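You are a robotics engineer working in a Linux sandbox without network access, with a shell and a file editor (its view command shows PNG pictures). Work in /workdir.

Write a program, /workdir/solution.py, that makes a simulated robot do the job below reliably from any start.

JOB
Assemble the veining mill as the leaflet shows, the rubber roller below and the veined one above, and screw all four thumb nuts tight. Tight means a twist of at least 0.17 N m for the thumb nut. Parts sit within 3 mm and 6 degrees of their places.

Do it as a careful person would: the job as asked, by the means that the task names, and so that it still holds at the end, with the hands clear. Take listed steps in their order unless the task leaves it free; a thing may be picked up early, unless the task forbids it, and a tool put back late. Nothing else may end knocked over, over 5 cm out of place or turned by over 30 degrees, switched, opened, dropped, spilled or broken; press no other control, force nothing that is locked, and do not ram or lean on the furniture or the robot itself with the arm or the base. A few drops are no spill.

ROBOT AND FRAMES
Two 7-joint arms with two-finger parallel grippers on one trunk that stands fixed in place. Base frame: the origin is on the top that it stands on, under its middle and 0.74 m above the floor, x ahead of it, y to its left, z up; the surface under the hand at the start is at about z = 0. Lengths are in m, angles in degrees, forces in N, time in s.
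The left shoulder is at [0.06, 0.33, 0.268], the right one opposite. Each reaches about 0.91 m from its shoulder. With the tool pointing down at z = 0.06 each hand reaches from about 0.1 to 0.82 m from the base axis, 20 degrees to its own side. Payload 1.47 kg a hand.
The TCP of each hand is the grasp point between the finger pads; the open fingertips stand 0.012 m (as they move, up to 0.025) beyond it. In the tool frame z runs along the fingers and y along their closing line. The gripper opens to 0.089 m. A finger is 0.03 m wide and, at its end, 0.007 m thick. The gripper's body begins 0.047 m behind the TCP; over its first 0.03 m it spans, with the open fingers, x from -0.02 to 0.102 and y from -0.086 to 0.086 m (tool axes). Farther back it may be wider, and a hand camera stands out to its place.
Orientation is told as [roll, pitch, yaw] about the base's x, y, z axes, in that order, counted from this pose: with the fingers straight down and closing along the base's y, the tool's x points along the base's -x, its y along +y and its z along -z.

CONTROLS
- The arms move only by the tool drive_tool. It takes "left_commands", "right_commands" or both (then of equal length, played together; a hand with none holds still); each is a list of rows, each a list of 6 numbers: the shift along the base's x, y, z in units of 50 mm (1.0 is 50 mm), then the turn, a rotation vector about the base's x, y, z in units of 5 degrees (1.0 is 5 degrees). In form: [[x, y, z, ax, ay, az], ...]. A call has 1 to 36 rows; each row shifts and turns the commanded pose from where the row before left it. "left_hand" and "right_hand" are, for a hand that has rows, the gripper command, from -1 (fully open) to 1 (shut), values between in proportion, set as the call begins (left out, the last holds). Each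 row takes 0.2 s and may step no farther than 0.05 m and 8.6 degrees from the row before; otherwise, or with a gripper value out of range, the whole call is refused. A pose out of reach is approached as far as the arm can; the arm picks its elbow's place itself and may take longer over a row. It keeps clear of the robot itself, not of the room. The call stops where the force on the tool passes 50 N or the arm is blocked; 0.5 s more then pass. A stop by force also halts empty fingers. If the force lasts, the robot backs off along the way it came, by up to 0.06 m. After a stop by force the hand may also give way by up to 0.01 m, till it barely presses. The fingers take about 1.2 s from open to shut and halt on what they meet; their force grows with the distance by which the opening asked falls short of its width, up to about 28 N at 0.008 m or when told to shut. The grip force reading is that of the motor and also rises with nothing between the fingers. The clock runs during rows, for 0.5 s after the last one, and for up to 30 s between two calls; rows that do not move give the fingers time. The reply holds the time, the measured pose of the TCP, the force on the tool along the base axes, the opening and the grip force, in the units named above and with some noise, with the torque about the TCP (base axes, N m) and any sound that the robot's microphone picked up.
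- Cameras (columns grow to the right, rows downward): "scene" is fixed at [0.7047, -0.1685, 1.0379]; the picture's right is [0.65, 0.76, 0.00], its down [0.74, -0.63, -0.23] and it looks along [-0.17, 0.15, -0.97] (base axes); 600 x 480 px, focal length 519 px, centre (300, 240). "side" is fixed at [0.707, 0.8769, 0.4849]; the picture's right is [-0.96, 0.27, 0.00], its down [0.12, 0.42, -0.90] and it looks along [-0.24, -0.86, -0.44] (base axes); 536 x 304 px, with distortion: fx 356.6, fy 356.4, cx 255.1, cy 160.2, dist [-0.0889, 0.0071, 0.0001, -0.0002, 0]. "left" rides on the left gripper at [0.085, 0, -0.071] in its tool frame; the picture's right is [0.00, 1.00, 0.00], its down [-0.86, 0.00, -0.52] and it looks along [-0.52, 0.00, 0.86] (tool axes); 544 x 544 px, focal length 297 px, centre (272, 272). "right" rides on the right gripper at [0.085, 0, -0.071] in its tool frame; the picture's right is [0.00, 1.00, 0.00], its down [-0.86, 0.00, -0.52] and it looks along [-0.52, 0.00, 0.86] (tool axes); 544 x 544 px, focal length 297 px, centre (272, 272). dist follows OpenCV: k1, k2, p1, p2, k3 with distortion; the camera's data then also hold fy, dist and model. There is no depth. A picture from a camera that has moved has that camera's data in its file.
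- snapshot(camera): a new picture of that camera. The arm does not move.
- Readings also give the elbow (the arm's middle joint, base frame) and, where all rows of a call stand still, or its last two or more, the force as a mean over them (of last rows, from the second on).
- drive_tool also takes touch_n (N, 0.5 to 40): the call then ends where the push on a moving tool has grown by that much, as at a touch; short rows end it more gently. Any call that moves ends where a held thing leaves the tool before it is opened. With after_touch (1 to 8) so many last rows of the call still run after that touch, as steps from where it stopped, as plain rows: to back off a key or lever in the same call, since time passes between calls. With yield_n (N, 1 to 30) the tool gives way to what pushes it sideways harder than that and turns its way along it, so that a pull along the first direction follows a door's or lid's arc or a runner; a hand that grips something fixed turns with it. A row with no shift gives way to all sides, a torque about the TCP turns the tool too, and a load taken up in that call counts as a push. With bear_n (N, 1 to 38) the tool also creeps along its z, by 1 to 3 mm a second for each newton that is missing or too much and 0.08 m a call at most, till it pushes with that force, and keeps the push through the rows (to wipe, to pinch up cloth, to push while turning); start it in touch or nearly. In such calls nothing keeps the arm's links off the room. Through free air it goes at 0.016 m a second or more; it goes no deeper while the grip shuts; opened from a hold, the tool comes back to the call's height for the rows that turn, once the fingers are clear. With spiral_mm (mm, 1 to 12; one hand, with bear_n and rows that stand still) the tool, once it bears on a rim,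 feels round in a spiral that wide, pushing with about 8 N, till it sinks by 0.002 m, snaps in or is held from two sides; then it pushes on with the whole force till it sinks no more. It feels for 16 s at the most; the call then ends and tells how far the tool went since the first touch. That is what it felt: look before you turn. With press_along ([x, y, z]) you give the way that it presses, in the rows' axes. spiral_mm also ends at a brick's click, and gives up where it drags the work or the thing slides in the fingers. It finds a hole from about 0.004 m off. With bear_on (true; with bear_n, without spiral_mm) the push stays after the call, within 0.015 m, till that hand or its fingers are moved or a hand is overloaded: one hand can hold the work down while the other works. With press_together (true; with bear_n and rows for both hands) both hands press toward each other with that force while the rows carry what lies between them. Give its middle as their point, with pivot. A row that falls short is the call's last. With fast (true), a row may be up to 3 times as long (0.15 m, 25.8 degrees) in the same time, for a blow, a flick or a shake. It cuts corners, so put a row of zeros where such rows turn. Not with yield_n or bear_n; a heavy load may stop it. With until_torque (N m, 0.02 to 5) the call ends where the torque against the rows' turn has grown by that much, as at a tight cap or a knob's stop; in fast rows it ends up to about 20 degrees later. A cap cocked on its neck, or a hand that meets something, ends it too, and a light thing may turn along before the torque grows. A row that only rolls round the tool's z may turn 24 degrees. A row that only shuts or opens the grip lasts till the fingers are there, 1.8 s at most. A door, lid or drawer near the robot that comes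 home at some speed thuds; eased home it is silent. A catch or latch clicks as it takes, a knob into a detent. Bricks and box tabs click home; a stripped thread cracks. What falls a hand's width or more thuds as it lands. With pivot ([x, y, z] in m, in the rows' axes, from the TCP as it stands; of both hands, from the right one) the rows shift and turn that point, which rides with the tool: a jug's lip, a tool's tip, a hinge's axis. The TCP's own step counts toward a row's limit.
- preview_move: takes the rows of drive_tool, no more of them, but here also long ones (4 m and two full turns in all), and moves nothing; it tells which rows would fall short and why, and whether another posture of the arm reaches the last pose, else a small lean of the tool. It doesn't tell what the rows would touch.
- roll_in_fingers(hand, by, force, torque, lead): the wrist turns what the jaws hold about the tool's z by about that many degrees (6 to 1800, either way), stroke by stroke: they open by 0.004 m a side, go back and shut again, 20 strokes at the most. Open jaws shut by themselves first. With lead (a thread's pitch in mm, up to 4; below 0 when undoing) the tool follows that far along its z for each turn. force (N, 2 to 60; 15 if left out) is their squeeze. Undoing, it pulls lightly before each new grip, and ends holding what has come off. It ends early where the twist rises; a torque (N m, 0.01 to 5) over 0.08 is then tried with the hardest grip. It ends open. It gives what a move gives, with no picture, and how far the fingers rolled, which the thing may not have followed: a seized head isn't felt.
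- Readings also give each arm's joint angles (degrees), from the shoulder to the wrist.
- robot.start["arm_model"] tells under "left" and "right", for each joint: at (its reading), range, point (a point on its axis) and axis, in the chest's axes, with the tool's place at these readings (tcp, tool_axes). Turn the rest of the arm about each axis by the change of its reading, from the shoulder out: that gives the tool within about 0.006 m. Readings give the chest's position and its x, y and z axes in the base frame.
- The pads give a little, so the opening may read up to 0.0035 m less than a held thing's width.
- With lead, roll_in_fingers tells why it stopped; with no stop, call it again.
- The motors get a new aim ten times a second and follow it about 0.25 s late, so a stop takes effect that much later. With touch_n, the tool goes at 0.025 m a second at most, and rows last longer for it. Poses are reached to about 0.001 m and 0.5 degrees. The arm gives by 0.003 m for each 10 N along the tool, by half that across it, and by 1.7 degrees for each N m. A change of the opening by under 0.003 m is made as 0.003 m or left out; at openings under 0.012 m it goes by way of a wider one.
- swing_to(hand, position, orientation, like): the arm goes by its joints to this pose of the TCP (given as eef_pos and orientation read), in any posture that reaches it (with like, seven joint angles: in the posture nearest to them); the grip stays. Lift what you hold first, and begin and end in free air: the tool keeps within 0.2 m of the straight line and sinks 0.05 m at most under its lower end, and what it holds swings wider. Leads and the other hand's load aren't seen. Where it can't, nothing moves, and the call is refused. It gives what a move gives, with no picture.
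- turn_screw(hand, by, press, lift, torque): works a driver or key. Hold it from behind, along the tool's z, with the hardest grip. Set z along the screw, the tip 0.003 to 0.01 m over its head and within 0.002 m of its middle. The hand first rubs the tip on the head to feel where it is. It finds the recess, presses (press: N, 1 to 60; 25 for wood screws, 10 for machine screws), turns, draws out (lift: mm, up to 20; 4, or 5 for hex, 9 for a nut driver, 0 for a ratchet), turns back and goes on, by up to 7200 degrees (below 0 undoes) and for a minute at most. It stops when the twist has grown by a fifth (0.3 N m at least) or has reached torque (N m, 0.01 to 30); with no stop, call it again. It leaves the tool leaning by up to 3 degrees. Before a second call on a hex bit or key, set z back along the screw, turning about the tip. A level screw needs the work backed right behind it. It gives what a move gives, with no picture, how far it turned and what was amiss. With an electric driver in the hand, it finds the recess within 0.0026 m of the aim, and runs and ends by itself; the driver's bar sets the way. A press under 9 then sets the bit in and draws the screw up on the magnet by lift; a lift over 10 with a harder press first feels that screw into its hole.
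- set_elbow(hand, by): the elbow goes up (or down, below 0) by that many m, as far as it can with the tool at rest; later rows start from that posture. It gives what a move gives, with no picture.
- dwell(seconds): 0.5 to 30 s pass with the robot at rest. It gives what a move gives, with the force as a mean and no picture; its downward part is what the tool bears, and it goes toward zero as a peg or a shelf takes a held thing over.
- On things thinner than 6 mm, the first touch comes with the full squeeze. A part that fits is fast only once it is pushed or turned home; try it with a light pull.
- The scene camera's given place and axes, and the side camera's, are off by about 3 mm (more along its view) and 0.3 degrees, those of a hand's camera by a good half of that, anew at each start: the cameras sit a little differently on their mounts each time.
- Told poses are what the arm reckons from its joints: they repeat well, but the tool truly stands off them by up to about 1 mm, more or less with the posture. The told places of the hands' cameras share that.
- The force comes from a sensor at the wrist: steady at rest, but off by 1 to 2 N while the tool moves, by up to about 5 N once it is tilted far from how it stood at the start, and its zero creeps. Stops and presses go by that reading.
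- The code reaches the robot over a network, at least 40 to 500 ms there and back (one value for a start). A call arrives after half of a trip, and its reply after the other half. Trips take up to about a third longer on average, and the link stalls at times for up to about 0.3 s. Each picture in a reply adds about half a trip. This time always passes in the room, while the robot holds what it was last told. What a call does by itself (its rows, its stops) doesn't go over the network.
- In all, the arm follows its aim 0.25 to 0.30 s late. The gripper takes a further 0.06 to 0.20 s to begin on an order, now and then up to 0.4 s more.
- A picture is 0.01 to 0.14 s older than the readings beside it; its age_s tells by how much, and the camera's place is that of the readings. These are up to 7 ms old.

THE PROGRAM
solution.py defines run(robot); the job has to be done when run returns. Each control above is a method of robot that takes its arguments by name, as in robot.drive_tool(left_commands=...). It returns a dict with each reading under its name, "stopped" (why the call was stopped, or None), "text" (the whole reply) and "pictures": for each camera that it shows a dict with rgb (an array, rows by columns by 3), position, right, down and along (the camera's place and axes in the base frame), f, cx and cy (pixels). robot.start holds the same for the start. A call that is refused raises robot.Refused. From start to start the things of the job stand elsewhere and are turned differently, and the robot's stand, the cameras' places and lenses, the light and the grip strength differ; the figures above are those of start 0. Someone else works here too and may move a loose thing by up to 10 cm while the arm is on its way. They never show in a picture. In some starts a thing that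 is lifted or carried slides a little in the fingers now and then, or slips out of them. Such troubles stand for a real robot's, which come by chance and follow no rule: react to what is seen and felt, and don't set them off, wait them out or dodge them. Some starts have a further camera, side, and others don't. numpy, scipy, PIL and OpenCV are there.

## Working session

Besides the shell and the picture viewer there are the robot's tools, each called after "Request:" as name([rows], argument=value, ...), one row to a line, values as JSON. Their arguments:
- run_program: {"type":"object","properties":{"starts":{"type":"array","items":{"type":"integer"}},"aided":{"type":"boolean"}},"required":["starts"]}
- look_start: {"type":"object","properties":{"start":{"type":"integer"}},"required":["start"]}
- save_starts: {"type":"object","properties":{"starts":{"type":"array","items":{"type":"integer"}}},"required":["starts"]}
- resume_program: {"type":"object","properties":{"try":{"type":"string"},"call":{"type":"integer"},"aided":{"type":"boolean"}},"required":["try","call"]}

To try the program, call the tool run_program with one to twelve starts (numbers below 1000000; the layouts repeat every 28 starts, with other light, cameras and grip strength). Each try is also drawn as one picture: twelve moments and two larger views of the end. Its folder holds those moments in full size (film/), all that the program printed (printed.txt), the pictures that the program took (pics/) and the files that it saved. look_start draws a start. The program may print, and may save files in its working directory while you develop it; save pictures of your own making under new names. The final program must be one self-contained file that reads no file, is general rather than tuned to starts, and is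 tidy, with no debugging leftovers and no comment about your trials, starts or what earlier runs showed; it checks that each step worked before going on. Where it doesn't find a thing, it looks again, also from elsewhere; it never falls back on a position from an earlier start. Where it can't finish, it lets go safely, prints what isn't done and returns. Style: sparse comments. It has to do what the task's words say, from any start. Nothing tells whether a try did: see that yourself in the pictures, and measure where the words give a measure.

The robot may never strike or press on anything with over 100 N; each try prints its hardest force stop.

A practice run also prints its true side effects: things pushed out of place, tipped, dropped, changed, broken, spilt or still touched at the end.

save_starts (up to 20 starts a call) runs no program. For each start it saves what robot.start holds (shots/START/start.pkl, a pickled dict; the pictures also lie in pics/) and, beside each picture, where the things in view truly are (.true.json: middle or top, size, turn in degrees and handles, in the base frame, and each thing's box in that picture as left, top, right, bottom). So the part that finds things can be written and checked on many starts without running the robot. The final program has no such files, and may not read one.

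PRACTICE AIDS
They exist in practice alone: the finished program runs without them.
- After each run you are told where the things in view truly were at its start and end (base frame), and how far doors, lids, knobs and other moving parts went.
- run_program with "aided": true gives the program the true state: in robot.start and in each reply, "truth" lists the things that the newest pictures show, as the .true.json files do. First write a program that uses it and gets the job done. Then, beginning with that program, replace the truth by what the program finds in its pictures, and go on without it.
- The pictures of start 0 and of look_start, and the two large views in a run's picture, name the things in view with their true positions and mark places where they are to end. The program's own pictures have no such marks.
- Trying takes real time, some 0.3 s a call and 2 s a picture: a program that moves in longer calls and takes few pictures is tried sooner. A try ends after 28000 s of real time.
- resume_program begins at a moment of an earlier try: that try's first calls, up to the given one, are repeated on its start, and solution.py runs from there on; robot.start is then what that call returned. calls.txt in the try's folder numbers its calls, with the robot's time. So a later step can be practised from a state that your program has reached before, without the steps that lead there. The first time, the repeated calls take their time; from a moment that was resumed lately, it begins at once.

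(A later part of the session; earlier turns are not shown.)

```bash
cd /workdir && cat src/a_geom.py src/b_shape.py src/c_view.py
```

```text
"""Assembles the veining mill: finds the parts with the hand cameras, fits them by touch and tightens the nuts."""
import collections
import functools
import itertools

import cv2
import numpy as np
from scipy import ndimage
from scipy.spatial.transform import Rotation

MM = 0.001
X, Y, Z = np.eye(3)


# ---------------------------------------------------------------- poses (4 x 4 matrices)

def unit(v):
    return v / (np.linalg.norm(v, axis=-1, keepdims=True) + 1e-12)


def shift(*xyz):
    T = np.eye(4)
    T[:3, 3] = np.ravel(xyz)
    return T


def turn(axis, degrees):
    return twist(np.r_[0, 0, 0, np.asarray(axis) * np.radians(degrees)])


def twist(v):
    T = shift(v[:3])
    T[:3, :3] = cv2.Rodrigues(np.asarray(v[3:], float))[0]
    return T


def untwist(T):
    return np.r_[T[:3, 3], Rotation.from_matrix(T[:3, :3]).as_rotvec()]


def inv(T):
    U = np.eye(4)
    U[:3, :3] = T[:3, :3].T
    U[:3, 3] = -T[:3, 3] @ T[:3, :3]
    return U


def apply(T, P):
    return P @ T[:3, :3].T + T[:3, 3]


def about(point, T):
    return shift(point) @ T @ shift(-np.asarray(point))


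def angle(a, b):
    return np.degrees(np.arccos(np.clip(unit(a) @ unit(b), -1, 1)))


def align(a, b):
    """The smallest turn that takes direction a to direction b."""
    axis = np.cross(a, b)
    if np.linalg.norm(axis) < 1e-9:
        axis = np.cross(a, X if abs(a[0]) < 0.9 else Y)
    return turn(unit(axis), angle(a, b))


def heading(v):
    return np.degrees(np.arctan2(v[1], v[0]))


def apart(A, B):
    """Distance and angle between two poses."""
    d = untwist(inv(A) @ B)
    return np.linalg.norm(d[:3]), np.degrees(np.linalg.norm(d[3:]))


def between(A, B, share):
    T = twist(np.r_[0, 0, 0, untwist(B @ inv(A))[3:] * share]) @ A
    T[:3, 3] = A[:3, 3] + share * (B[:3, 3] - A[:3, 3])
    return T


# ---------------------------------------------------------------- shapes (sizes in mm)

class Block:
    """A box, or with an axis the cylinder that fills it; a size is a range or a half width."""

    def __init__(self, x, y, z, axis=None, cut=False):
        self.lo, self.hi = np.array([(-s, s) if np.isscalar(s) else s for s in (x, y, z)], float).T * MM
        self.mid, self.half = (self.lo + self.hi) / 2, (self.hi - self.lo) / 2
        self.axis, self.cut = axis, cut
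        if axis is not None:
            self.along, self.u, self.v = np.roll(np.eye(3), -axis, 0)
            self.radius, self.length = self.half @ self.u, self.half @ self.along

    def distance(self, P):
        """How far the points lie outside; below zero inside."""
        d = np.abs(P - self.mid)
        if self.axis is None:
            out = np.moveaxis(d - self.half, -1, 0)
        else:
            out = np.array([d @ self.along - self.length, np.hypot(d @ self.u, d @ self.v) - self.radius])
        return np.sqrt((np.maximum(out, 0) ** 2).sum(0)) + np.minimum(out.max(0), 0)

    def skin(self, step):
        """Points all over the surface."""
        if self.axis is None:
            P = lattice(*(np.linspace(-h, h, int(np.ceil(2 * h / step)) + 1) for h in self.half))
            return self.mid + P[(np.abs(P) >= self.half - 1e-9).any(1)]
        ring = self.ring(max(8, round(2 * np.pi * self.radius / step)))
        rings = [(self.radius, s) for s in np.linspace(-self.length, self.length, int(np.ceil(2 * self.length / step)) + 1)]
        rings += [(r, s * self.length) for r in np.arange(self.radius - step, 0, -step) for s in (-1, 1)]
        return np.vstack([self.mid + r * ring + s * self.along for r, s in rings])

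    def ring(self, n):
        a = (np.arange(n)[:, None] + 0.5) * 2 * np.pi / n
        return np.cos(a) * self.u + np.sin(a) * self.v

    def corners(self):
        if self.axis is None:
            return self.mid + self.half * lattice((-1, 1), (-1, 1), (-1, 1))
        return np.vstack([self.mid + self.radius * self.ring(20) + s * self.length * self.along for s in (-1, 1)])

    def edges(self, step):
        """Points and tangents wherever this block may give the shape an edge."""
        if self.axis is None:
            for a, u, v in (np.roll(np.eye(3), k, 0) for k in range(3)):
                for i, j in itertools.product((-1, 1), repeat=2):
                    yield line(self.mid + self.half * (i * u + j * v), a, self.half @ a, step)
            return
        ring = self.ring(max(10, round(2 * np.pi * self.radius / step)))
        for s in (-1, 1):
            yield self.mid + self.radius * ring + s * self.length * self.along, np.cross(self.along, ring)
            if self.cut:
                yield line(self.mid + s * self.radius * self.u, self.along, self.length, step)


def lattice(*axes):
    return np.stack(np.meshgrid(*axes, indexing="ij"), -1).reshape(-1, len(axes))


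def line(mid, along, half, step):
    n = max(1, round(2 * half / step))
    return mid + ((np.arange(n)[:, None] + 0.5) * 2 / n - 1) * half * along, np.tile(along, (n, 1))


class Shape:
    def __init__(self, blocks, step=2.0, cell=0.5):
        self.blocks, self.step, self.cell = blocks, step * MM, cell * MM
        self.solids = [b for b in blocks if not b.cut]
        self.hull = np.vstack([b.corners() for b in self.solids])
        self.lo, self.hi = np.min([b.lo for b in self.solids], 0), np.max([b.hi for b in self.solids], 0)
        self.mid, self.reach = (self.lo + self.hi) / 2, np.linalg.norm(self.hi - self.lo) / 2
        self.grid = None
        skin = np.vstack([b.skin(max(2 * self.step, self.reach / 12)) for b in self.solids])
        self.skin = skin[self.holds(skin - 0.002 * (skin - self.mid))]
        P, T = (np.vstack(a) for a in zip(*(e for b in blocks for e in b.edges(self.step))))
        u = unit(np.cross(T, np.eye(3)[np.abs(T).argmin(1)]))
        a = (np.arange(16)[:, None, None] + 0.5) * np.pi / 8
        round_about = np.cos(a) * u + np.sin(a) * np.cross(T, u)
        free = ~self.holds(P + 0.2 * MM * round_about)
        count = free.sum(0)
        crease = (np.abs(count - 12) <= 1) | (np.abs(count - 4) <= 1)
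        self.points, self.tangents, self.convex = P[crease], T[crease], count[crease] > 8
        self.outward = unit((round_about * free[..., None]).sum(0))[crease]

    def holds(self, P):
        inside = np.zeros(P.shape[:-1], bool)
        for b in self.blocks:
            inside = inside & (b.distance(P) > 0) if b.cut else inside | (b.distance(P) <= 0)
        return inside

    def distance(self, P):
        return np.min([b.distance(P) for b in self.solids], 0)

    def hides(self, P, eye):
        """Whether the shape lies between these points and the eye."""
        if self.grid is None:
            axes = [np.arange(a - 0.5 * self.cell, b + 1.5 * self.cell, self.cell) for a, b in zip(self.lo, self.hi)]
            self.grid = self.holds(lattice(*axes)).reshape([len(a) for a in axes])
        way = unit(eye - P).astype(np.float32)
        steps = np.cumsum(np.minimum(1.2 ** np.arange(60), 0.07 * self.reach / self.cell)).astype(np.float32)
        steps = steps[steps < 2 * self.reach / self.cell]
        at = ((P - self.lo) / self.cell + 1).astype(np.float32)
        index = [np.clip((at[:, k, None] + way[:, k, None] * steps).astype(int), 0, n - 1)
                 for k, n in enumerate(self.grid.shape)]
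        return self.grid[tuple(index)].any(1)

    def outline(self, eye):
        """The edges seen from the eye: points, tangents, outward normals and which of them are contours."""
        sight = unit(eye - self.points)
        facing = (sight * self.outward).sum(1)
        aside = np.abs((sight * np.cross(self.tangents, self.outward)).sum(1))
        seen = np.where(self.convex, facing + aside > 0.02, facing - aside > 0.15)
        found = [(self.points[seen], self.tangents[seen], self.outward[seen], (facing < aside)[seen])]
        for b in self.solids:
            if b.axis is not None:
                d = (eye - b.mid) * (1 - b.along)
                c = min(1.0, b.radius / np.linalg.norm(d))
                for s in (-1, 1):
                    n = c * unit(d) + s * np.sqrt(1 - c * c) * np.cross(b.along, unit(d))
                    P, T = line(b.mid + b.radius * n, b.along, b.length, self.step)
                    found.append((P, T, np.tile(n, (len(P), 1)), np.ones(len(P), bool)))
        P, T, N, contour = (np.concatenate(a) for a in zip(*found))
        seen = ~self.hides(P + N * self.cell, eye)
        return P[seen], T[seen], N[seen], contour[seen]


# ---------------------------------------------------------------- pictures and edge fitting

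class View:
    """A picture with its camera. mount is a one-item list: the hand camera's measured offset from its told place."""

    def __init__(self, picture, mount, screens=()):
        self.rgb, self.f = np.ascontiguousarray(picture["rgb"]), picture["f"]
        self.centre = np.array([picture["cx"], picture["cy"]]) - 0.5
        if "dist" in picture:
            K = np.array([[self.f, 0, self.centre[0]], [0, picture.get("fy", self.f), self.centre[1]], [0, 0, 1]])
            self.rgb = cv2.undistort(self.rgb, K, np.array(picture["dist"], float), None, K * [[1], [self.f / K[1, 1]], [1]])
            self.centre[1] *= self.f / K[1, 1]
        self.told = shift(picture["position"])
        axes = np.array([picture[k] for k in ("right", "down", "along")]).T
        self.told[:3, :3] = Rotation.from_matrix(axes).as_matrix()
        self.mount, self.screens = mount, list(screens)
        self.size = np.array(self.rgb.shape[1::-1])
        logs = np.log(cv2.GaussianBlur(self.rgb.astype(np.float32), (0, 0), 0.6) + 25)
        self.tones = cv2.transform(logs, np.array([[0.3, 0.5, 0.2], [0.7, -0.7, 0], [0.35, 0.35, -0.7]], np.float32))

    @property
    def pose(self):
        return self.told @ self.mount[0]

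    @property
    def eye(self):
        return self.pose[:3, 3]

    def project(self, P):
        C = apply(inv(self.pose), P)
        return self.centre + self.f * C[..., :2] / np.maximum(C[..., 2:], 1e-3)

    def rays(self, uv):
        d = (np.asarray(uv) - self.centre) / self.f
        return np.concatenate([d, np.ones(d.shape[:-1] + (1,))], -1) @ self.pose[:3, :3].T

    def ground(self, uv, z):
        d = self.rays(uv)
        return self.eye + d * ((z - self.eye[2]) / np.minimum(d[..., 2:], -1e-3))

    def sees(self, P, screens=(), border=4):
        """Whether the points are in the picture and behind none of the screens, each a pose and a block."""
        uv = self.project(P)
        seen = ((uv > border) & (uv < self.size - 1 - border)).all(-1)
        screens = self.screens + list(screens)
        if not screens or not seen.any():
            return seen
        poses, mid, half = (np.array(a) for a in zip(*((T, b.mid, b.half) for T, b in screens)))
        eye, start = (np.einsum("k...i,kij->k...j", Q - poses[:, None, :3, 3], poses[:, :3, :3]) - mid[:, None]
                      for Q in (self.eye[None], P.mean(0, keepdims=True)))
        near = crosses(start, eye, half[:, None] + np.linalg.norm(P - P.mean(0), axis=1).max())[:, 0]
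        for k in np.flatnonzero(near):
            seen &= ~crosses(apply(inv(poses[k]), P) - mid[k], eye[k], half[k])
        return seen


def crosses(start, end, half):
    """Whether lines pass through a box about the origin."""
    way = end - start + 1e-12
    a, b = (-half - start) / way, (half - start) / way
    enter, leave = np.minimum(a, b).max(-1), np.maximum(a, b).min(-1)
    return (enter < leave) & (enter < 1) & (leave > 0.004)


def sample(image, uv):
    uv = uv.astype(np.float32)
    return cv2.remap(image, uv[..., 0], uv[..., 1], cv2.INTER_LINEAR, borderMode=cv2.BORDER_REPLICATE)


class Edges:
    """The brightness and colour steps that a view shows across the edges of a shape at a pose."""

    def __init__(self, view, shape, pose, reach, screens=()):
        P, T, N, contour = shape.outline(apply(inv(pose), view.eye))
        P, T, N = apply(pose, P), T @ pose[:3, :3].T, N @ pose[:3, :3].T
        plane = np.cross(T, unit(P - view.eye))
        keep = view.sees(P, screens) & (np.linalg.norm(plane, axis=1) > 0.25)
        self.count = keep.sum()
        if not self.count:
            return
        P, N, plane = P[keep], N[keep], plane[keep]
        self.weight = np.linalg.norm(plane, axis=1) * np.where(contour[keep], 1.0, 0.6)
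        self.points, self.contour = P, contour[keep]
        plane *= np.where((plane * N).sum(1, keepdims=True) < 0, -1, 1)
        camera = view.pose
        C, local = apply(inv(camera), P), plane @ camera[:3, :3]
        self.uv, self.normal = view.project(P), unit(local[:, :2])
        local *= (view.f / C[:, 2] / np.linalg.norm(local[:, :2], axis=1))[:, None]
        pull = local @ camera[:3, :3].T
        self.by_pose = np.hstack([pull, np.cross(P - apply(pose, shape.mid), pull)])
        self.by_mount = -np.hstack([local, np.cross(C, local)])
        offsets = np.arange(-2 * reach - 3, 2 * reach + 4) / 2
        uv = self.uv[:, None] + offsets[:, None] * self.normal[:, None]
        side = self.normal[:, None, ::-1] * (1, -1) * 1.2
        rows = [sample(view.tones, uv + s * side) for s in (-1, 0, 1)]
        mean = sum(rows) / 3
        step = np.linalg.norm(mean[:, 2:] - mean[:, :-2], axis=2)
        askew = np.linalg.norm(rows[2] - rows[0], axis=2)[:, 1:-1] / 2.4
        before, here, after = step[:, :-2], step[:, 1:-1], step[:, 2:]
        peak = (here > before) & (here >= after)
        self.offsets = offsets[2:-2] + 0.25 * np.where(peak, (after - before) / (2 * here - before - after + 1e-9), 0)
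        clean = np.maximum(here - 1.2 * askew[:, 1:-1], 0)
        self.strength = peak * clean ** 2 / (clean ** 2 + 0.035 ** 2) * (0.6 + 0.4 * clean / (clean + 0.1))

    def match(self, moved, sigma):
        """For edges that have moved by so many pixels: where the steps draw them, and how firmly."""
        w = self.strength * np.exp(-0.5 * ((self.offsets - moved[:, None]) / sigma) ** 2)
        total = w.sum(1)
        return (w * self.offsets).sum(1) / (total + 1e-9), total / (total + 0.25) * self.weight, w.max(1)


def fit(shape, pose, views, reaches=(6, 3, 2), slack=(0.02, 0.5), screens=(), axes=np.eye(3), mount_slack=None):
    """Moves the pose till the shape's edges lie on those in the views; returns it with a score from 0 to 1.

    slack says how far the pose may be off (m and rad, in all or along each of the axes).
    With mount_slack the camera's offset on the hand is measured as well.
    """
    slack = np.r_[slack[0] * np.ones(3), slack[1] * np.ones(3)]
    if mount_slack:
        slack = np.r_[slack, np.repeat(mount_slack, 3)]
    gone, doubt = np.zeros(len(slack)), np.diag(slack ** -2)
    for k in (slice(0, 3), slice(3, 6)):
        doubt[k, k] = axes @ doubt[k, k] @ axes.T
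    for reach in reaches:
        sets = [e for e in (Edges(v, shape, pose, reach, screens) for v in views) if e.count]
        if sum(e.count for e in sets) < 8:
            return pose, 0.0
        if mount_slack:
            gone[6:] = untwist(views[0].mount[0])
        slopes = [np.hstack([e.by_pose, e.by_mount])[:, :len(slack)] for e in sets]
        J, step = np.vstack(slopes), np.zeros(len(slack))
        for sigma in np.maximum(reach * np.array([0.6, 0.5, 0.4, 0.33, 0.3]), 0.6):
            aim, w, _ = (np.concatenate(a) for a in zip(*(e.match(s @ step, sigma) for e, s in zip(sets, slopes))))
            w = w / (2 * sigma) ** 2
            step = np.linalg.solve(J.T @ (J * w[:, None]) + doubt, J.T @ (w * aim) - doubt @ gone)
        gone += step
        pose = about(apply(pose, shape.mid), twist(step[:6])) @ pose
        if mount_slack:
            views[0].mount[0] = views[0].mount[0] @ twist(step[6:])
    return pose, support(sets, np.concatenate([e.match(s @ step, 0.9)[2] for e, s in zip(sets, slopes)]))


def support(sets, matches):
    """The mean of how well the edges match in all, and of how well they do in the worst direction."""
    weights, across = np.concatenate([e.weight for e in sets]), unit(np.vstack([e.by_pose[:, :3] for e in sets]))
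    mean, spare = np.average(matches, weights=weights), 0.01 * weights.sum() * np.eye(3)
    found, wanted = (across.T @ (across * w[:, None]) for w in (weights * matches, weights))
    return (mean + np.linalg.eigvals(np.linalg.solve(wanted + spare, found + mean * spare)).real.min()) / 2
```

```bash
cd /workdir && cat src/d_parts.py src/e_arm.py
```

```text
# ---------------------------------------------------------------- the mill and its parts

def ramp(value, zero, one):
    return np.clip((value - zero) / (one - zero), 0, 1)


def paint(colour, tones):
    """How well tones, counted from those of the board's wood, fit a colour."""
    light, red, yellow = np.moveaxis(tones, -1, 0)
    green = ramp(red - 0.5 * yellow, -0.04, -0.08)
    if colour == "green":
        return green
    if colour == "blue":
        return ramp(yellow, -0.27, -0.36) * (1 - green)
    if colour == "red":
        return ramp(red, 0.2, 0.3)
    if colour == "brass":
        return np.maximum(ramp(yellow, 0.08, 0.16), ramp(yellow - red, 0.08, 0.14)) * ramp(red, 0.3, 0.2)
    low, high, warmest = GREYS[colour]
    grey = ramp(yellow, warmest + 0.04, warmest) * ramp(yellow, -0.36, -0.28) * (1 - green)
    return grey * ramp(light, low - 0.25, low) * ramp(light, high + 0.25, high)


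def pair(x, y, z, **how):
    """Two blocks mirrored in x."""
    return [Block(side, y, z, **how) for side in (x, (-x[1], -x[0]))]


def rod(radius, z, x=0, y=0, cut=False):
    return Block((x - radius, x + radius), (y - radius, y + radius), z, 2, cut)


def bearing(height, *grooves):
    return [Block(12, 13, (0, height)), *pair((8.5, 12), 18, (0, height)),
            *(Block(12, 6.4, (z - 6.4, z + 6.4), 0, cut=True) for z in grooves)]


def roller(end):
    return [Block(40, 20, 20, 0), Block(42.7, 11, 11, 0), Block((-72, end), 6, 6, 0)]


class Kind:
    """A sort of part, in the axes in which it sits in the mill.

    faces: where the jaws can take it, as (turn about z, width, half length, lowest z, highest z), the usual grip first.
    depth: how far the fingertips pass the top of that face. spin: the axis of a round part.
    entry, fall: how far above its seat it meets its guides, and may be let go. flips: half turns that leave it as it was.
    """

    def __init__(self, name, colour, blocks, seats, faces, depth, entry, fall=0, spin=None, flips="z"):
        self.name, self.colour, self.spin = name, colour, spin
        self.seats = [shift(np.array(seat) * MM) for seat in seats]
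        self.faces = [(degrees, *np.array(sizes) * MM) for degrees, *sizes in faces]
        self.depth, self.entry, self.fall = depth * MM, entry * MM, fall * MM
        large = max(b.half.max() for b in blocks) > 0.025
        self.shape = Shape(blocks, 2.0 if large else 1.5, 0.8 if large else 0.5)
        self.rough = Shape(blocks, 4.0 if large else 3.0, 1.0)
        self.alike = [np.eye(4)] + [about(self.shape.mid, turn({"x": X, "y": Y, "z": Z}[a], 180)) for a in flips]


GREYS = {"black": (-3, -0.45, -0.08), "rubber": (-0.9, -0.05, -0.08), "steel": (-0.5, 1, -0.065), "white": (-0.2, 1, -0.08)}
BOARD_HEIGHT = 0.009
POST, STUD, SOCKET = 58, 26, 44
STUDS = [(x, y) for x in (-POST, POST) for y in (-STUD, STUD)]


def on_both_posts(z):
    return [(-POST, 0, z), (POST, 0, z)]


FEED = Kind("feed plate", "white", [Block(12, 5, (0, 44)), Block(29, 20, (44, 48)), *pair((26.4, 29), 20, (48, 53))],
            [(0, -SOCKET, 13.5), (0, SOCKET, 13.5)], [(90, 58, 20, 44, 53)], depth=16, entry=16)
BOTTOM = Kind("bottom bearing", "white", bearing(26, 26), on_both_posts(13.5),
              [(90, 24, 18, 0, 26), (0, 36, 12, 0, 26)], depth=10, entry=97, fall=45)
RUBBER = Kind("rubber roller", "rubber", roller(72), [(0, 0, 39.5)], [(0, 40, 40, -1, 1)], depth=5, entry=77, fall=35, spin=X)
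MIDDLE = Kind("middle bearing", "blue", bearing(42, 0, 42), on_both_posts(39.5),
              [(90, 24, 18, 0, 42), (0, 36, 12, 0, 42)], depth=13, entry=71, fall=15, flips="xyz")
VEINED = Kind("veined roller", "brass", roller(81) + [Block((81, 95), 29, 29, 0)], [(0, 0, 81.5)], [(0, 40, 40, -1, 1)],
              depth=9, entry=35, fall=5, spin=X, flips="")
TOP = Kind("top bearing", "black", bearing(16, 0) + [rod(2.8, (16, 22))], on_both_posts(81.5),
           [(90, 24, 18, 0, 16), (0, 36, 12, 0, 16)], depth=8, entry=29, fall=22)
PAD = Kind("spring pad", "red", [rod(8.75, (0, 11)), rod(3.3, (0, 11), cut=True)], on_both_posts(97.5),
           [(90, 17.5, 1, 0, 11)], depth=7, entry=8, fall=4, spin=Z, flips="xyz")
BAR = Kind("yoke bar", "steel", [Block(9, 36, (0, 9)), *(rod(3.4, (0, 9), y=y, cut=True) for y in (-STUD, STUD))],
           on_both_posts(110), [(90, 18, 36, 0, 9), (0, 72, 9, 0, 9)], depth=6.5, entry=21, fall=4, flips="xyz")
NUT = Kind("thumb nut", "brass", [rod(7, (0, 4)), rod(12.1, (4, 15)), rod(3, (0, 15), cut=True)],
           [(x, y, 119) for x, y in STUDS], [(90, 24, 1, 4, 15)], depth=10, entry=12, spin=Z)
LEAFLET_ORDER = [FEED, BOTTOM, RUBBER, MIDDLE, VEINED, TOP, PAD, BAR, NUT]

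FRAME = Shape([Block(84.5, 65.5, (0, 13)), *(rod(2.9, (110, 131), x, y) for x, y in STUDS)] + [
    b for s in (np.array([1, 1]), np.array([-1, -1])) for b in (
        Block(15.3, sorted(s * (35.7, 52.3)), (13, 29)), Block(12.3, sorted(s * (38.7, 49.3)), (13, 29), cut=True),
        *pair((50, 66), sorted(s * (13.4, 34.8)), (13, 107)), *pair((52, 64), sorted(s * (15.4, 34.8)), (107, 110)))], 3, 1.0)
BOARD = Block(409, (-210, 138), (-9, 0))
STANDS = pair((36, 74), (-162, -138), (0, 14)) + [
    Block((x - 5, x + 5), (y - 14, y + 14), (0, z)) for x in (-323, -207) for y, z in ((10, 36), (-110, 26))]
LEAFLET, LEAFLET_POSE = Block(212, (0, 150), (-10, 298)), shift(0, 0.142, 0) @ turn(X, -30)

# ---------------------------------------------------------------- arms

OPEN = 0.089
DOWN = turn(Y, 180)
CAMERA = shift(0.085, 0, -0.071) @ turn(Y, -31.25) @ turn(Z, 90)


def tool_pose(position, yaw, lean=0.0):
    return shift(position) @ turn(Z, yaw) @ turn(Y, lean) @ DOWN


def tip_reach(width):
    """How far the fingertips stand beyond the TCP; the fingers swing on links."""
    return 0.025 - 0.0507 + np.sqrt(0.0507 ** 2 - (width / 2 - 0.0105) ** 2)


def finger_blocks(width, spare=0.0):
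    """Pad, backing and knuckle of both fingers in the tool frame."""
    base = np.array([0, width / 2, tip_reach(width)]) / MM
    boxes = np.array([[(-15, 0, -39), (15, 6.5, 0)], [(-8, 6, -40), (8, 13, -8)], [(-13, 1, -55), (13, 18, -39)]]) + base
    boxes = np.concatenate([boxes, np.sort(boxes * (1, -1, 1), axis=1)]) + [[-spare], [spare]]
    return [Block(*box.T) for box in boxes]


@functools.cache
def hand_skin(width):
    """Points on the fingers and on the rest of the hand, at an opening in whole mm."""
    side, tip = width / 2, tip_reach(width * MM) / MM
    links = [np.linspace((x, s * a[0], a[1]), (x, s * b[0], b[1]), 12) * MM for s in (-1, 1) for half, a, b in (
        (13, (side + 1, tip - 55), (22, -50)), (7, (side + 18, tip - 42), (side + 52, tip - 62)),
        (7, (side + 52, tip - 62), (side + 45, tip - 95))) for x in (-half, 0, half)]
    body = [Block((-20, 28), 50, (-90, -44)), Block((-32, 32), 45, (-150, -90)), Block((66, 105), 15, (-97, -58)),
            Block((28, 70), 15, (-125, -92)), Block((-54, -25), 17, (-117, -78)), rod(45, (-290, -150))]
    return (np.vstack([b.skin(0.003 if k % 3 < 2 else 0.006) for k, b in enumerate(finger_blocks(width * MM))]),
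            np.vstack(links + [b.skin(0.005 if k == 0 else 0.015) for k, b in enumerate(body)]))


def hand_screens(tool, width):
    return [(tool, b) for b in finger_blocks(width, 1.0) + [Block((-20, 30), 90, (-150, -42))]]


class Arm:
    def __init__(self, robot, name, latest):
        self.robot, self.name, self.latest = robot, name, latest
        self.model = {k: np.array(v, float) for k, v in robot.start["arm_model"][name].items()}
        self.chest = np.array(robot.start["chest position"])
        self.shoulder = self.chest + self.model["point"][0]
        self.mount = [np.eye(4)]
        self.aim = self.pose
        self.in_hand = inv(View(robot.start["pictures"][name], self.mount).told) @ self.pose

    def read(self, what):
        return np.array(self.latest[f"{self.name}_{what}"], float)

    @property
    def pose(self):
        T = shift(self.read("eef_pos"))
        T[:3, :3] = Rotation.from_euler("xyz", self.read("orientation"), degrees=True).as_matrix()
        return T @ DOWN

    @property
    def width(self):
        return float(self.read("gripper_width"))

    def chain(self, joints):
        """The joints' points and axes and the tool's pose at these joint angles."""
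        m, T, points, axes = self.model, shift(self.chest), [], []
        for point, axis, change in zip(m["point"], unit(m["axis"]), joints - m["at"]):
            points.append(apply(T, point))
            axes.append(T[:3, :3] @ axis)
            step = turn(axis, change)
            step[:3, 3] = point - step[:3, :3] @ point
            T = T @ step
        tool = shift(m["tcp"])
        tool[:3, :3] = m["tool_axes"].T
        return np.array(points), np.array(axes), T @ tool

    def posture(self, T, twists=(0, 14, -14)):
        """Joint angles for a tool pose with the elbow upright, or None where it is out of reach."""
        wrist = T[:3, 3] - 0.2 * T[:3, 2]
        free = [0, 1, 3, 4, 5, 6]
        for arm_twist in twists:
            q = np.array([np.sign(self.model["axis"][0, 2]) * heading(wrist - self.shoulder), 10, arm_twist, 110, 0, 60, 0])
            _, axes, now = self.chain(q)
            q[6] = np.degrees(untwist(T @ inv(now))[3:] @ axes[6])
            for _ in range(25):
                points, axes, now = self.chain(q)
                miss = np.r_[T[:3, 3] - now[:3, 3], 0.3 * untwist(T @ inv(now))[3:]]
                if np.linalg.norm(miss) < 3e-4:
                    break
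                J = np.vstack([np.cross(axes, now[:3, 3] - points).T, 0.3 * axes.T])[:, free]
                step = np.linalg.solve(J.T @ J + 1e-4 * np.eye(6), J.T @ miss)
                q[free] += np.degrees(step * min(1, 0.4 / np.abs(step).max()))
            else:
                return None
            q[6] = (q[6] + 180) % 360 - 180
            low, high = self.model["range"].T
            if (np.minimum(q - low, high - q) > (7, 7, 7, 3, 7, 7, 7)).all() and q[3] > 25 and q[5] > 15:
                return q
        return None

    def call(self, control, **arguments):
        self.latest.update(getattr(self.robot, control)(**arguments))
        return self.latest

    def drive(self, path, width=None, still=0, **options):
        """Plays the poses as rows; returns why it stopped early, or None."""
        rows, before = [], self.aim
        for T in list(path) + [path[-1] if len(path) else self.aim] * still:
            rows.append(np.r_[(T[:3, 3] - before[:3, 3]) / 0.05, np.degrees(untwist(T @ inv(before))[3:]) / 5].tolist())
            before = T
        if width is not None:
            options[f"{self.name}_hand"] = float(np.clip(1 - 2 * width / OPEN, -1, 1))
        for k in range(0, len(rows), 36):
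            stopped = self.call("drive_tool", **{f"{self.name}_commands": rows[k:k + 36]}, **options)["stopped"]
            if stopped:
                break
        if stopped and "row's line" in stopped:
            path = [self.aim, *path]
            line = [between(A, B, k / 10) for A, B in zip(path, path[1:]) for k in range(11)]
            self.aim = min(line, key=lambda T: np.dot(apart(T, self.pose), (1, 0.001)))
        else:
            self.aim = self.pose if stopped else before
        return stopped

    def go(self, *targets, pace=0.04, **options):
        """Straight moves from the commanded pose through the targets; pace is a row's length, for all or for each."""
        path, before = [], self.aim
        for T, step in zip(targets, np.broadcast_to(pace, len(targets))):
            length, degrees = apart(before, T)
            n = max(1, int(np.ceil(max(length / step, degrees / 7.5) - 1e-6)))
            path += [between(before, T, (k + 1) / n) for k in range(n)]
            before = T
        return self.drive(path, **options)

    def bend(self, T, joints, pace=0.04):
        """A straight move on which the tool turns the way that the joints allow."""
        start, before = self.read("joint angles"), self.aim
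        first, last = inv(self.chain(start)[2]) @ before, inv(self.chain(joints)[2]) @ T

        def at(share):
            pose = self.chain(start + share * (joints - start))[2] @ between(first, last, share)
            pose[:3, 3] = between(before, T, share)[:3, 3]
            return pose

        degrees = max(apart(at(k / 12), at((k + 1) / 12))[1] for k in range(12)) * 12
        n = int(max(apart(before, T)[0] / pace, degrees / 7.5)) + 1
        return self.drive([at((k + 1) / n) for k in range(n)])

    def grip(self, width):
        return self.drive([], width, still=1)

    def swing(self, T, joints):
        orientation = Rotation.from_matrix((T @ inv(DOWN))[:3, :3]).as_euler("xyz", degrees=True)
        stopped = self.call("swing_to", hand=self.name, position=T[:3, 3].tolist(), orientation=orientation.tolist(),
                            like=joints.tolist())["stopped"]
        self.aim = self.pose if stopped else T
        return stopped

    def roll(self, degrees, **options):
        stopped = self.call("roll_in_fingers", hand=self.name, by=degrees, **options)["stopped"]
        self.aim = self.pose
        return stopped

    def look(self):
        view = View(self.call("snapshot", camera=self.name)["pictures"][self.name], self.mount)
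        view.tool = view.told @ self.in_hand
        view.screens = hand_screens(view.tool, self.width)
        return view
```

```bash
cd /workdir && cat src/f_find.py src/g_plan.py
```

```text
# ---------------------------------------------------------------- finding things

class Part:
    def __init__(self, kind, pose, score=1.0):
        self.kind, self.pose, self.score = kind, pose, score
        self.seated = self.inspected = False

    @property
    def centre(self):
        return apply(self.pose, self.kind.shape.mid)

    @property
    def upright(self):
        """Of the poses that look the same, the one whose top is highest."""
        if self.kind.spin is X:
            return self.pose @ turn(X, np.degrees(np.arctan2(-self.pose[2, 1], self.pose[2, 2])))
        return max((self.pose @ S for S in self.kind.alike), key=lambda T: round(T[2, 2], 3))

    @property
    def tilt(self):
        return angle(self.upright[:3, 2], Z)

    def solids(self):
        return [(self.pose, b) for b in self.kind.shape.solids]


def outline_mask(view, solids, grow):
    """The pixels that these blocks cover."""
    mask, camera = np.zeros(view.size[::-1], np.uint8), inv(view.pose)
    for T, block in solids:
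        P = apply(T, block.skin(0.05) if block.half.max() > 0.1 else block.corners())
        P = P[apply(camera, P)[:, 2] > 0.01]
        if len(P) > 2:
            cv2.fillConvexPoly(mask, cv2.convexHull(np.round(view.project(P)).astype(np.int32)), 1)
    return cv2.dilate(mask, np.ones((2 * grow + 1,) * 2, np.uint8)) > 0


def peaks(heat, size, least):
    """The cells that are highest within this many cells, best first."""
    cells = np.argwhere((heat == ndimage.maximum_filter(heat, 2 * size + 1)) & (heat > least))
    return cells[np.argsort(-heat[tuple(cells.T)])]


def clearest(views, point, count):
    """The views that show a place best, from different sides."""
    left = [v for v in views if v.sees(point[None], border=15)[0]]
    chosen = []
    while left and len(chosen) < count:
        chosen.append(min(left, key=lambda v: np.linalg.norm(v.eye - point) + sum(
            0.1 * ramp(angle(v.eye - point, c.eye - point), 35, 0) for c in chosen)))
        left.remove(chosen[-1])
    return chosen


def find_mill(views):
    """The frame's pose, with y toward the robot and the leaflet; None if it is in no view."""
    grid = lattice(np.arange(0.15, 0.8, 0.004), np.arange(-0.5, 0.5, 0.004), [BOARD_HEIGHT + 0.013])
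    tries = []
    for view in views:
        seen = view.sees(grid)
        if seen.sum() < 1000:
            continue
        tones = sample(view.tones, view.project(grid).reshape(-1, 250, 2))
        heat = paint("green", tones - np.median(tones.reshape(-1, 3)[seen], 0)) * seen.reshape(-1, 250)
        heat = ndimage.uniform_filter(heat, 37)
        for i, j in peaks(heat, 30, 0.3)[:2]:
            for yaw, aside in itertools.product(range(0, 180, 10), (-0.012, 0, 0.012)):
                pose = shift(*grid[i * 250 + j, :2], BOARD_HEIGHT) @ turn(Z, yaw) @ shift(aside, 0, 0)
                tries.append(fit(FRAME, pose, [view], (9, 5, 2), LEVEL))
    pose, score = max(tries, key=lambda t: t[1], default=(None, 0))
    if score < 0.3:
        return None
    return pose if pose[:3, 1] @ pose[:3, 3] < 0 else pose @ turn(Z, 180)


CELL = 0.0025
PLAN_X, PLAN_Y = np.arange(-0.55, 0.55, CELL), np.arange(-0.26, 0.28, CELL)
LEVEL = ((0.02, 0.02, 1e-5), (1e-5, 1e-5, 0.3))


class Scene:
    """The mill with its board, and the parts as they were last seen."""

    def __init__(self, mill):
        self.mill, self.parts, self.wood = mill, [], None

    def furniture(self):
        return [(self.mill, b) for b in FRAME.solids + STANDS] + [(self.mill @ LEAFLET_POSE, LEAFLET)]

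    def solids(self, but=None):
        return self.furniture() + [s for p in self.parts if p is not but for s in p.solids()]

    def inland(self, P):
        """How far points lie within the board's edge."""
        return (BOARD.half - np.abs(apply(inv(self.mill), P) - BOARD.mid))[..., :2].min(-1)

    def study(self, view):
        """Adds the tone of the wood to a view, and where it shows more than bare table."""
        if hasattr(view, "wood"):
            return
        ground = view.ground(lattice(*(np.arange(n) for n in view.size[::-1]))[:, ::-1], BOARD_HEIGHT)
        ground = ground.reshape(*view.size[::-1], 3)
        inland = self.inland(ground)
        view.covered = outline_mask(view, self.furniture() + view.screens, 2)
        wood = view.tones[(inland > 0.005) & ~view.covered]
        if len(wood) > 8000 or self.wood is None:
            self.wood = np.median(wood[::7], 0) if len(wood) > 100 else np.median(view.tones, (0, 1))
        view.wood = self.wood
        light = sample(cv2.blur(view.tones[..., 0], (3, 3)), view.project(self.plan(0)))
        relief = np.min([np.abs(light - np.array([ndimage.median_filter(row, 65) for row in light])),
                         np.abs(light - np.array([ndimage.median_filter(row, 65) for row in light.T]).T)], 0)
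        cells = (apply(inv(self.mill), ground)[..., 1::-1] - (PLAN_Y[0], PLAN_X[0])) / CELL
        view.unusual = np.where(inland > 0.002, 1, ramp(sample(relief, cells), 0.03, 0.1)).astype(np.float32)

    def plan(self, height):
        """A grid over the board and the table round it."""
        return apply(self.mill, lattice(PLAN_X, PLAN_Y, [height])).reshape(len(PLAN_X), -1, 3)

    def candidates(self, kind, views):
        """Places where the views show the kind's colour and nothing known accounts for it."""
        grid = self.plan(0.7 * (0.03 if kind.spin is X else kind.shape.hi[2]))
        total, weights = np.zeros((2, *grid.shape[:2]))
        for view in views:
            self.study(view)
            free = ~(view.covered | outline_mask(view, [s for p in self.parts for s in p.solids()], 2))
            free[:3], free[-3:], free[:, :3], free[:, -3:] = False, False, False, False
            uv, sight = view.project(grid), view.eye - grid
            weight = sample(free.astype(np.float32), uv) * sight[..., 2] ** 2 / (sight ** 2).sum(-1) ** 2
            match = paint(kind.colour, sample(view.tones, uv) - view.wood)
            total += weight * match * (sample(view.unusual, uv) if kind.colour in GREYS else 1)
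            weights += weight
        half = (kind.shape.solids[0].half if kind.spin is X else (kind.shape.hi - kind.shape.lo) / 2)[:2] / CELL
        share, heat = (total / (weights + 1)).astype(np.float32), 0
        for yaw in range(0, 180, 15):
            out = (np.abs(lattice(*[np.arange(-24, 25)] * 2) @ turn(Z, yaw)[:2, :2]) - half).max(1).reshape(49, 49)
            inner, rim = ramp(out, 0.5, -0.5), (out > 2) & (out < 5)
            heat = np.maximum(heat, cv2.filter2D(share, -1, inner / inner.sum() - 0.5 * rim / rim.sum()))
        return [grid[i, j] for i, j in peaks(ndimage.gaussian_filter(heat, 1), int(half.mean()), 0.1)]

    def rate(self, kind, pose, views, edges):
        """Lowers the edges' score where the part's own colour is missing or it would not rest there."""
        shares = []
        for view in views:
            P = apply(pose, 0.9 * kind.rough.skin + 0.1 * kind.rough.mid)
            if kind.spin is X:
                P = P[np.abs(kind.rough.skin[:, 0]) < 0.04]
            P = P[view.sees(P, self.screens(pose, kind))]
            if len(P):
                shares.append(paint(kind.colour, sample(view.tones, view.project(P)[None])[0] - view.wood))
        share = np.concatenate(shares).mean() if shares else 0
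        return edges - 0.4 * ramp(share, 0.75, 0.1)

    def screens(self, pose, kind):
        centre = apply(pose, kind.shape.mid)
        return [s for p in self.parts if np.linalg.norm(p.centre - centre) > 0.008 for s in p.solids()] + self.furniture()

    def rest(self, kind, R, place):
        """The part in this orientation, let down at this place."""
        pose = shift(*place[:2], 0) @ R @ shift(-kind.shape.mid * (kind.spin is not X))
        P = apply(pose, kind.shape.hull)
        return shift(0, 0, (np.where(self.inland(P) > 0.002, BOARD_HEIGHT, 0) - P[:, 2]).max()) @ pose

    def settle(self, kind, pose, views, reaches=(4, 2, 2), slack=(0.01, 0.3), axes=np.eye(3)):
        for view in views:
            self.study(view)
        pose, edges = fit(kind.shape, pose, views, reaches, slack, self.screens(pose, kind), axes)
        return Part(kind, pose, self.rate(kind, pose, views, edges))

    def search(self, kind, place, views, thorough):
        """The best fit of a part near this place: upright, or if thorough also leaning, lying or further off."""
        views = clearest(views, place, 4)
        if not views:
            return Part(kind, shift(place), 0.0)
        reach = int(np.clip(views[0].f * 0.2 * kind.shape.reach / np.linalg.norm(views[0].eye - place), 4, 9))
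        screens = self.screens(shift(place), kind)
        seeds = [self.rest(kind, R, place) for R in orientations(kind, thorough)]
        if thorough:
            seeds += [self.rest(kind, R, place + 0.33 * kind.shape.reach * turn(Z, way)[:3, 0])
                      for R in orientations(kind, False) for way in range(0, 360, 60)]
        tries = [fit(kind.rough, pose, views[:3], (reach, reach // 2 + 1), ((0.01, 0.01, 0.003), 0.25), screens) for pose in seeds]
        tries.sort(key=lambda t: -t[1])
        size = kind.shape.hi - kind.shape.lo
        if size.max() > 2 * np.median(size):
            slides = [shift(s * MM * np.eye(3)[size.argmax()]) for s in (-24, -16, -8, 8, 16, 24)]
            tries += [fit(kind.rough, pose @ S, views[:3], (reach, 3), (0.01, 0.25), screens) for pose, _ in tries[:4] for S in slides]
            tries.sort(key=lambda t: -t[1])
        return max((self.settle(kind, pose, views) for pose, _ in tries[:6]), key=lambda p: p.score)

    def level(self, part):
        """Sets a part that stands clear of the board's edge exactly upright; says whether it does."""
        inland = self.inland(part.centre)
        if part.kind.spin is X or part.tilt > 12 or -part.kind.shape.reach < inland < 0.008 and part.tilt > 3:
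            return False
        R = align(part.upright[:3, 2], Z) @ part.upright
        R[:3, 3] = 0
        pose = self.rest(part.kind, R, part.centre)
        if abs(apply(pose, part.kind.shape.mid)[2] - part.centre[2]) > 0.004:
            return False
        part.pose = pose
        return True

    def find(self, kind, views, count):
        """Adds up to this many parts of a kind that the views show."""
        places = self.candidates(kind, views)[:count + 3]
        found = []
        for place in places:
            found.append(self.search(kind, place, views, False))
        for k, place in enumerate(places):
            sure = sum(p.score > GOOD for p in found)
            if found[k].score < GOOD and sure < count or found[k].score > FAIR and self.inland(place) < kind.shape.reach / 2:
                found[k] = max(found[k], self.search(kind, place, views, True), key=lambda p: p.score)
        added = []
        for part in sorted(found, key=lambda p: -p.score):
            if part.score > FAIR and len(added) < count and all(np.linalg.norm(p.centre - part.centre) > 0.012 for p in self.parts):
                self.parts.append(part)
                added.append(part)
        return added


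GOOD, FAIR = 0.4, 0.25


@functools.cache
def orientations(kind, toppled):
    """Ways for a part to stand, or to lean and lie, without those that look the same."""
    ups = [Z]
    if toppled:
        ups = [u for u in lattice((-1, 0, 1), (-1, 0, 1), (-1, 0, 1)) if u.any()]
        ups += [(np.cos(a) * 0.42, np.sin(a) * 0.42, 1) for a in np.arange(8) * np.pi / 4]
    kept, marks = [], np.zeros((0, 3, 3))
    for up, yaw in itertools.product(ups, range(0, 360, 18 if kind.spin is not X else 9)):
        R = turn(Z, yaw) @ align(np.array(up, float), Z)
        if kind.spin is X and abs(R[2, 0]) > 0.1:
            continue
        axes = np.eye(3) if kind.spin is None else np.tile(kind.spin, (3, 1))
        forms = [axes @ (R @ S)[:3, :3].T for S in kind.alike]
        if not len(marks) or min(np.linalg.norm(marks - f, axis=2).max(1).min() for f in forms) > (0.1 if kind.spin is X else 0.28):
            kept.append(R)
            marks = np.concatenate([marks, forms[:1]])
    return kept


# ---------------------------------------------------------------- planning grips

def lift(T, height):
    return shift(0, 0, height) @ T


class Obstacles:
    def __init__(self, solids):
        self.solids = [(inv(T), b) for T, b in solids]
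        self.mids = np.array([apply(T, b.mid) for T, b in solids])
        self.halves = np.array([np.abs(T[:3, :3]) @ b.half for T, b in solids])

    def gap(self, P, enough=0.006):
        """How far the points stay from the table and the solids."""
        gap = min(enough, P[:, 2].min())
        lo, hi = P.min(0), P.max(0)
        for k in np.flatnonzero((np.abs(self.mids - (lo + hi) / 2) < self.halves + (hi - lo) / 2 + enough).all(1)):
            if gap > 0:
                U, block = self.solids[k]
                gap = min(gap, block.distance(apply(U, P)).min())
        return gap

    def hand_gap(self, tool, width, enough=0.006):
        fingers, body = hand_skin(round(width / MM))
        gap = self.gap(apply(tool, fingers), enough)
        return gap if gap <= 0 else min(gap, self.gap(apply(tool, body), enough))


Grip = collections.namedtuple("Grip", "pose width lean cost")
Plan = collections.namedtuple("Plan", "arm tool opening held width goal cost")


@functools.cache
def grips(kind):
    """Tool poses in the part's axes at which the pads cover enough of a face."""
    found, usual = [], None
    for number, (degrees, width, half, low, high) in enumerate(kind.faces):
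        face = lattice(np.linspace(-half, half, 15), [0], np.linspace(low, high, 15))
        area, middle = half * (high - low), np.array([0, 0, (low + high) / 2])
        asides = np.array([0, -4, 4, -8, 8, -12, 12] + [-17, 17, -23, 23] * int(half > 0.03)) * MM
        for lean in sorted([*range(-180, 180, 10), -5, 5], key=abs):
            R = shift(middle) @ turn(Y, lean) @ DOWN
            P = apply(inv(R), face)
            for deeper, aside in itertools.product(np.array([0, -1.5, 1.5, -3, 4, 8, 13, 20]) * MM, asides):
                tip = P[:, 2].min() + kind.depth + deeper
                cover = ramp(np.minimum(0.015 - np.abs(P[:, 0] - aside), 0.0195 - np.abs(P[:, 2] - tip + 0.0195)), 0.001, 0.003)
                usual = usual or cover.mean() * area
                share = cover.mean() * area / usual
                if share > 0.55:
                    cost = 8 * max(0, 1 - share) + (aside / 0.008) ** 2 + abs(deeper) / 0.004 + number
                    pose = R @ shift(aside, 0, tip - tip_reach(width))
                    found += [Grip(turn(Z, degrees + flip) @ pose, width, lean if number == 0 else 180, cost) for flip in (0, 180)]
    return found


def spun(part):
    """The poses that the part may as well have."""
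    kind = part.kind
    if kind.spin is X:
        return [part.upright @ turn(X, a) for a in (0, -15, 15)]
    poses = [part.upright]
    if len(kind.alike) > 2 and part.tilt > 60:
        poses.append(part.upright @ kind.alike[1])
    if kind.spin is None:
        return poses
    turns = (0, -12, 12) if 30 < part.tilt < 150 else range(0, 180, 15)
    return [T @ turn(Z, heading(T[2, :2]) + 90 + a) for T in poses for a in turns]


class Planner:
    """Finds where to take a part so that the hand is clear there and where it lets go."""

    def __init__(self, scene, arms, part):
        self.scene, self.arms, self.part, self.kind = scene, arms, part, part.kind
        fixed = [(scene.mill, BOARD), (scene.mill, WALL)] + [(shift(a.shoulder * (1, 1, 0)), rod(70, (0, 340))) for a in arms]
        self.others = Obstacles(scene.solids(but=part) + fixed)
        self.itself = Obstacles(part.solids())

    def reachable(self, arm, tool):
        joints = arm.posture(tool)
        if joints is None or arm.posture(lift(tool, max(0.03, TRAVEL - tool[2, 3]))) is None:
            return False
        points = arm.chain(joints)[0]
        links = np.vstack([np.linspace(a, b, 8) for a, b in zip(points[3:], points[4:])])
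        return self.others.gap(links, 0.06) > 0.055

    def opening(self, tool, width):
        """The opening for the way down and what its tightness costs, or None."""
        gap = self.others.hand_gap(tool, width + 0.003)
        if gap < 0.001:
            return None
        up = way_out(tool)
        options = []
        for spare, cost in ((0.008, 0), (0.005, 1), (0.003, 3)):
            wide = min(width + 2 * spare, OPEN)
            gaps = [self.others.hand_gap(shift(up * h) @ tool, wide) for h in (0, 0.008, 0.018, 0.03, HOVER)]
            if min(gaps) > 0.001 and self.itself.hand_gap(tool, wide) > 0.001:
                options.append((cost + sum(ramp(g, need, 0.001) ** 2 * 3 for g, need in zip([gap] + gaps, (0.0024, 0.0024, 0.005, 0.005, 0.005))), wide))
                if options[-1][0] < cost + 1:
                    break
        return min(options, default=None)

    def release(self, seat, held, width):
        """The lowest tool pose over the seat at which the hand may open, or None."""
        margin = min(0.0015, (width - 0.0162) / 2)

        def clear(fall):
            return all(self.others.hand_gap(lift(tool, fall), w, 0.002) > margin for w in (width + 2 * SLACK, width))

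        tool, low, high = seat @ inv(held), 0, self.kind.fall
        if clear(low):
            return tool
        if not clear(high):
            return None
        while high - low > 0.0008:
            low, high = (low, (low + high) / 2) if clear((low + high) / 2) else ((low + high) / 2, high)
        return lift(tool, high)

    def seatings(self, seat):
        """The part's poses in this seat."""
        turns = (0, 90, 180, 270) if self.kind is NUT else (0,) if self.kind is VEINED else (0, 180)
        return [self.scene.mill @ seat @ turn(Z, a) for a in turns]

    def into(self, seat):
        """A grip from which the part goes straight into the mill."""
        def goal(arm, grip, tool):
            options = []
            for k, pose in enumerate(self.seatings(seat)):
                key = (id(grip), k)
                if key not in known:
                    known[key] = self.release(pose, inv(grip.pose), grip.width)
                if known[key] is not None and self.reachable(arm, known[key]):
                    roll = arm.posture(known[key])[6]
                    extra = (known[key] - pose @ grip.pose)[2, 3] / 0.004 + abs(roll - arm.posture(tool)[6]) / 400
                    options.append((extra + 2 * ramp(abs(roll), 120, 170), k, known[key]))
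            return min(options, default=None)

        known = {}
        return self.best(lambda grip: abs(grip.lean) / 8 if abs(grip.lean) <= 20 else None, goal)

    def aside(self, rests):
        """A grip from which the part can be stood on a free place of the board in one of these orientations."""
        def lean(grip):
            tilts = [angle((R @ grip.pose)[:3, 2], -Z) for R in self.clear_rests(rests, grip.pose, grip.width)]
            return (min(tilts) / 35) ** 2 if tilts else None

        def goal(arm, grip, tool):
            tool = self.free_place(arm, rests, inv(grip.pose), grip.width, tool)
            return None if tool is None else (0, 0, tool)

        return self.best(lean, goal)

    def clear_rests(self, rests, grip, width):
        """The orientations in which the part stands on a flat top before the hand meets it."""
        skin = apply(grip, np.vstack(hand_skin(round((width + 2 * SLACK) / MM))))
        return [R for R in rests if (R @ grip)[2, 2] < -0.4 and (skin @ R[2, :3]).min() > (self.kind.shape.hull @ R[2, :3]).min() + 0.0015]

    def free_place(self, arm, rests, held, width, tool):
        """The tool pose that stands the held part on the board, well away from everything."""
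        places = apply(self.scene.mill, lattice(np.arange(-0.36, 0.37, 0.02), np.arange(-0.16, 0.09, 0.02), [0.015]))
        room = np.min([b.distance(apply(inv(T), places)) for T, b in self.scene.solids(but=self.part)], 0)
        room = np.minimum(room, self.scene.inland(places)) - self.kind.shape.reach
        order = np.argsort(np.linalg.norm(places - tool[:3, 3], axis=1) - 8 * np.minimum(room, 0.035))
        for place, R in itertools.product(places[order[:25]], self.clear_rests(rests, inv(held), width)):
            facing = heading(tool[:3, 1]) - heading((R @ inv(held))[:3, 1])
            for yaw in sorted(range(-180, 180, 30), key=abs):
                pose = self.scene.rest(self.kind, turn(Z, facing + yaw) @ R, place)
                goal = pose @ inv(held)
                if (self.others.gap(apply(lift(pose, 0.008), self.kind.shape.skin)) > 0.005
                        and self.others.hand_gap(goal, width + 2 * SLACK) > 0.001
                        and self.others.hand_gap(lift(goal, 0.008), width + 2 * SLACK) > 0.005 and self.reachable(arm, goal)):
                    return goal
        return None

    def best(self, extra, goal):
        """The cheapest grip; extra prices a grip's use and goal finds its place to let go."""
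        options = []
        for grip in grips(self.kind):
            poses = [T @ grip.pose for T in self.poses if T[2, :3] @ grip.pose[:3, 2] < -0.4]
            more = extra(grip) if poses else None
            if more is not None:
                options += [(grip.cost + more + (angle(T[:3, 2], -Z) / 35) ** 2 + 5 * abs(T[2, 1]), T, grip) for T in poses]
        options.sort(key=lambda o: o[0])
        plan, patience = None, 30
        for cost, tool, grip in options:
            if plan and (cost > plan.cost - 0.5 or patience < 0):
                break
            fingers = self.opening(tool, grip.width)
            if fingers is None or plan and cost + fingers[0] > plan.cost:
                continue
            patience -= plan is not None
            for far, arm in enumerate(self.arms):
                end = goal(arm, grip, tool) if self.reachable(arm, tool) else None
                if end is not None:
                    total = cost + fingers[0] + end[0] + 4 * far + 2 * ramp(abs(arm.posture(tool)[6]), 130, 170)
                    if plan is None or total < plan.cost:
                        plan = Plan(arm, tool, fingers[1], inv(grip.pose), grip.width, end[2], total)
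                    break
        return plan

    def poses(self):
        return spun(self.part)


def way_out(tool):
    """The steepest way up that keeps a part between the fingers."""
    return unit(Z - tool[2, 1] * tool[:3, 1])


UPRIGHT, ON_A_SIDE = [np.eye(4)], [turn(axis, a) for axis in (X, Y) for a in (90, -90)]
HOVER, TRAVEL, SLACK = 0.045, 0.22, 0.003
WALL = Block((-700, -560), 700, (0, 800))
```

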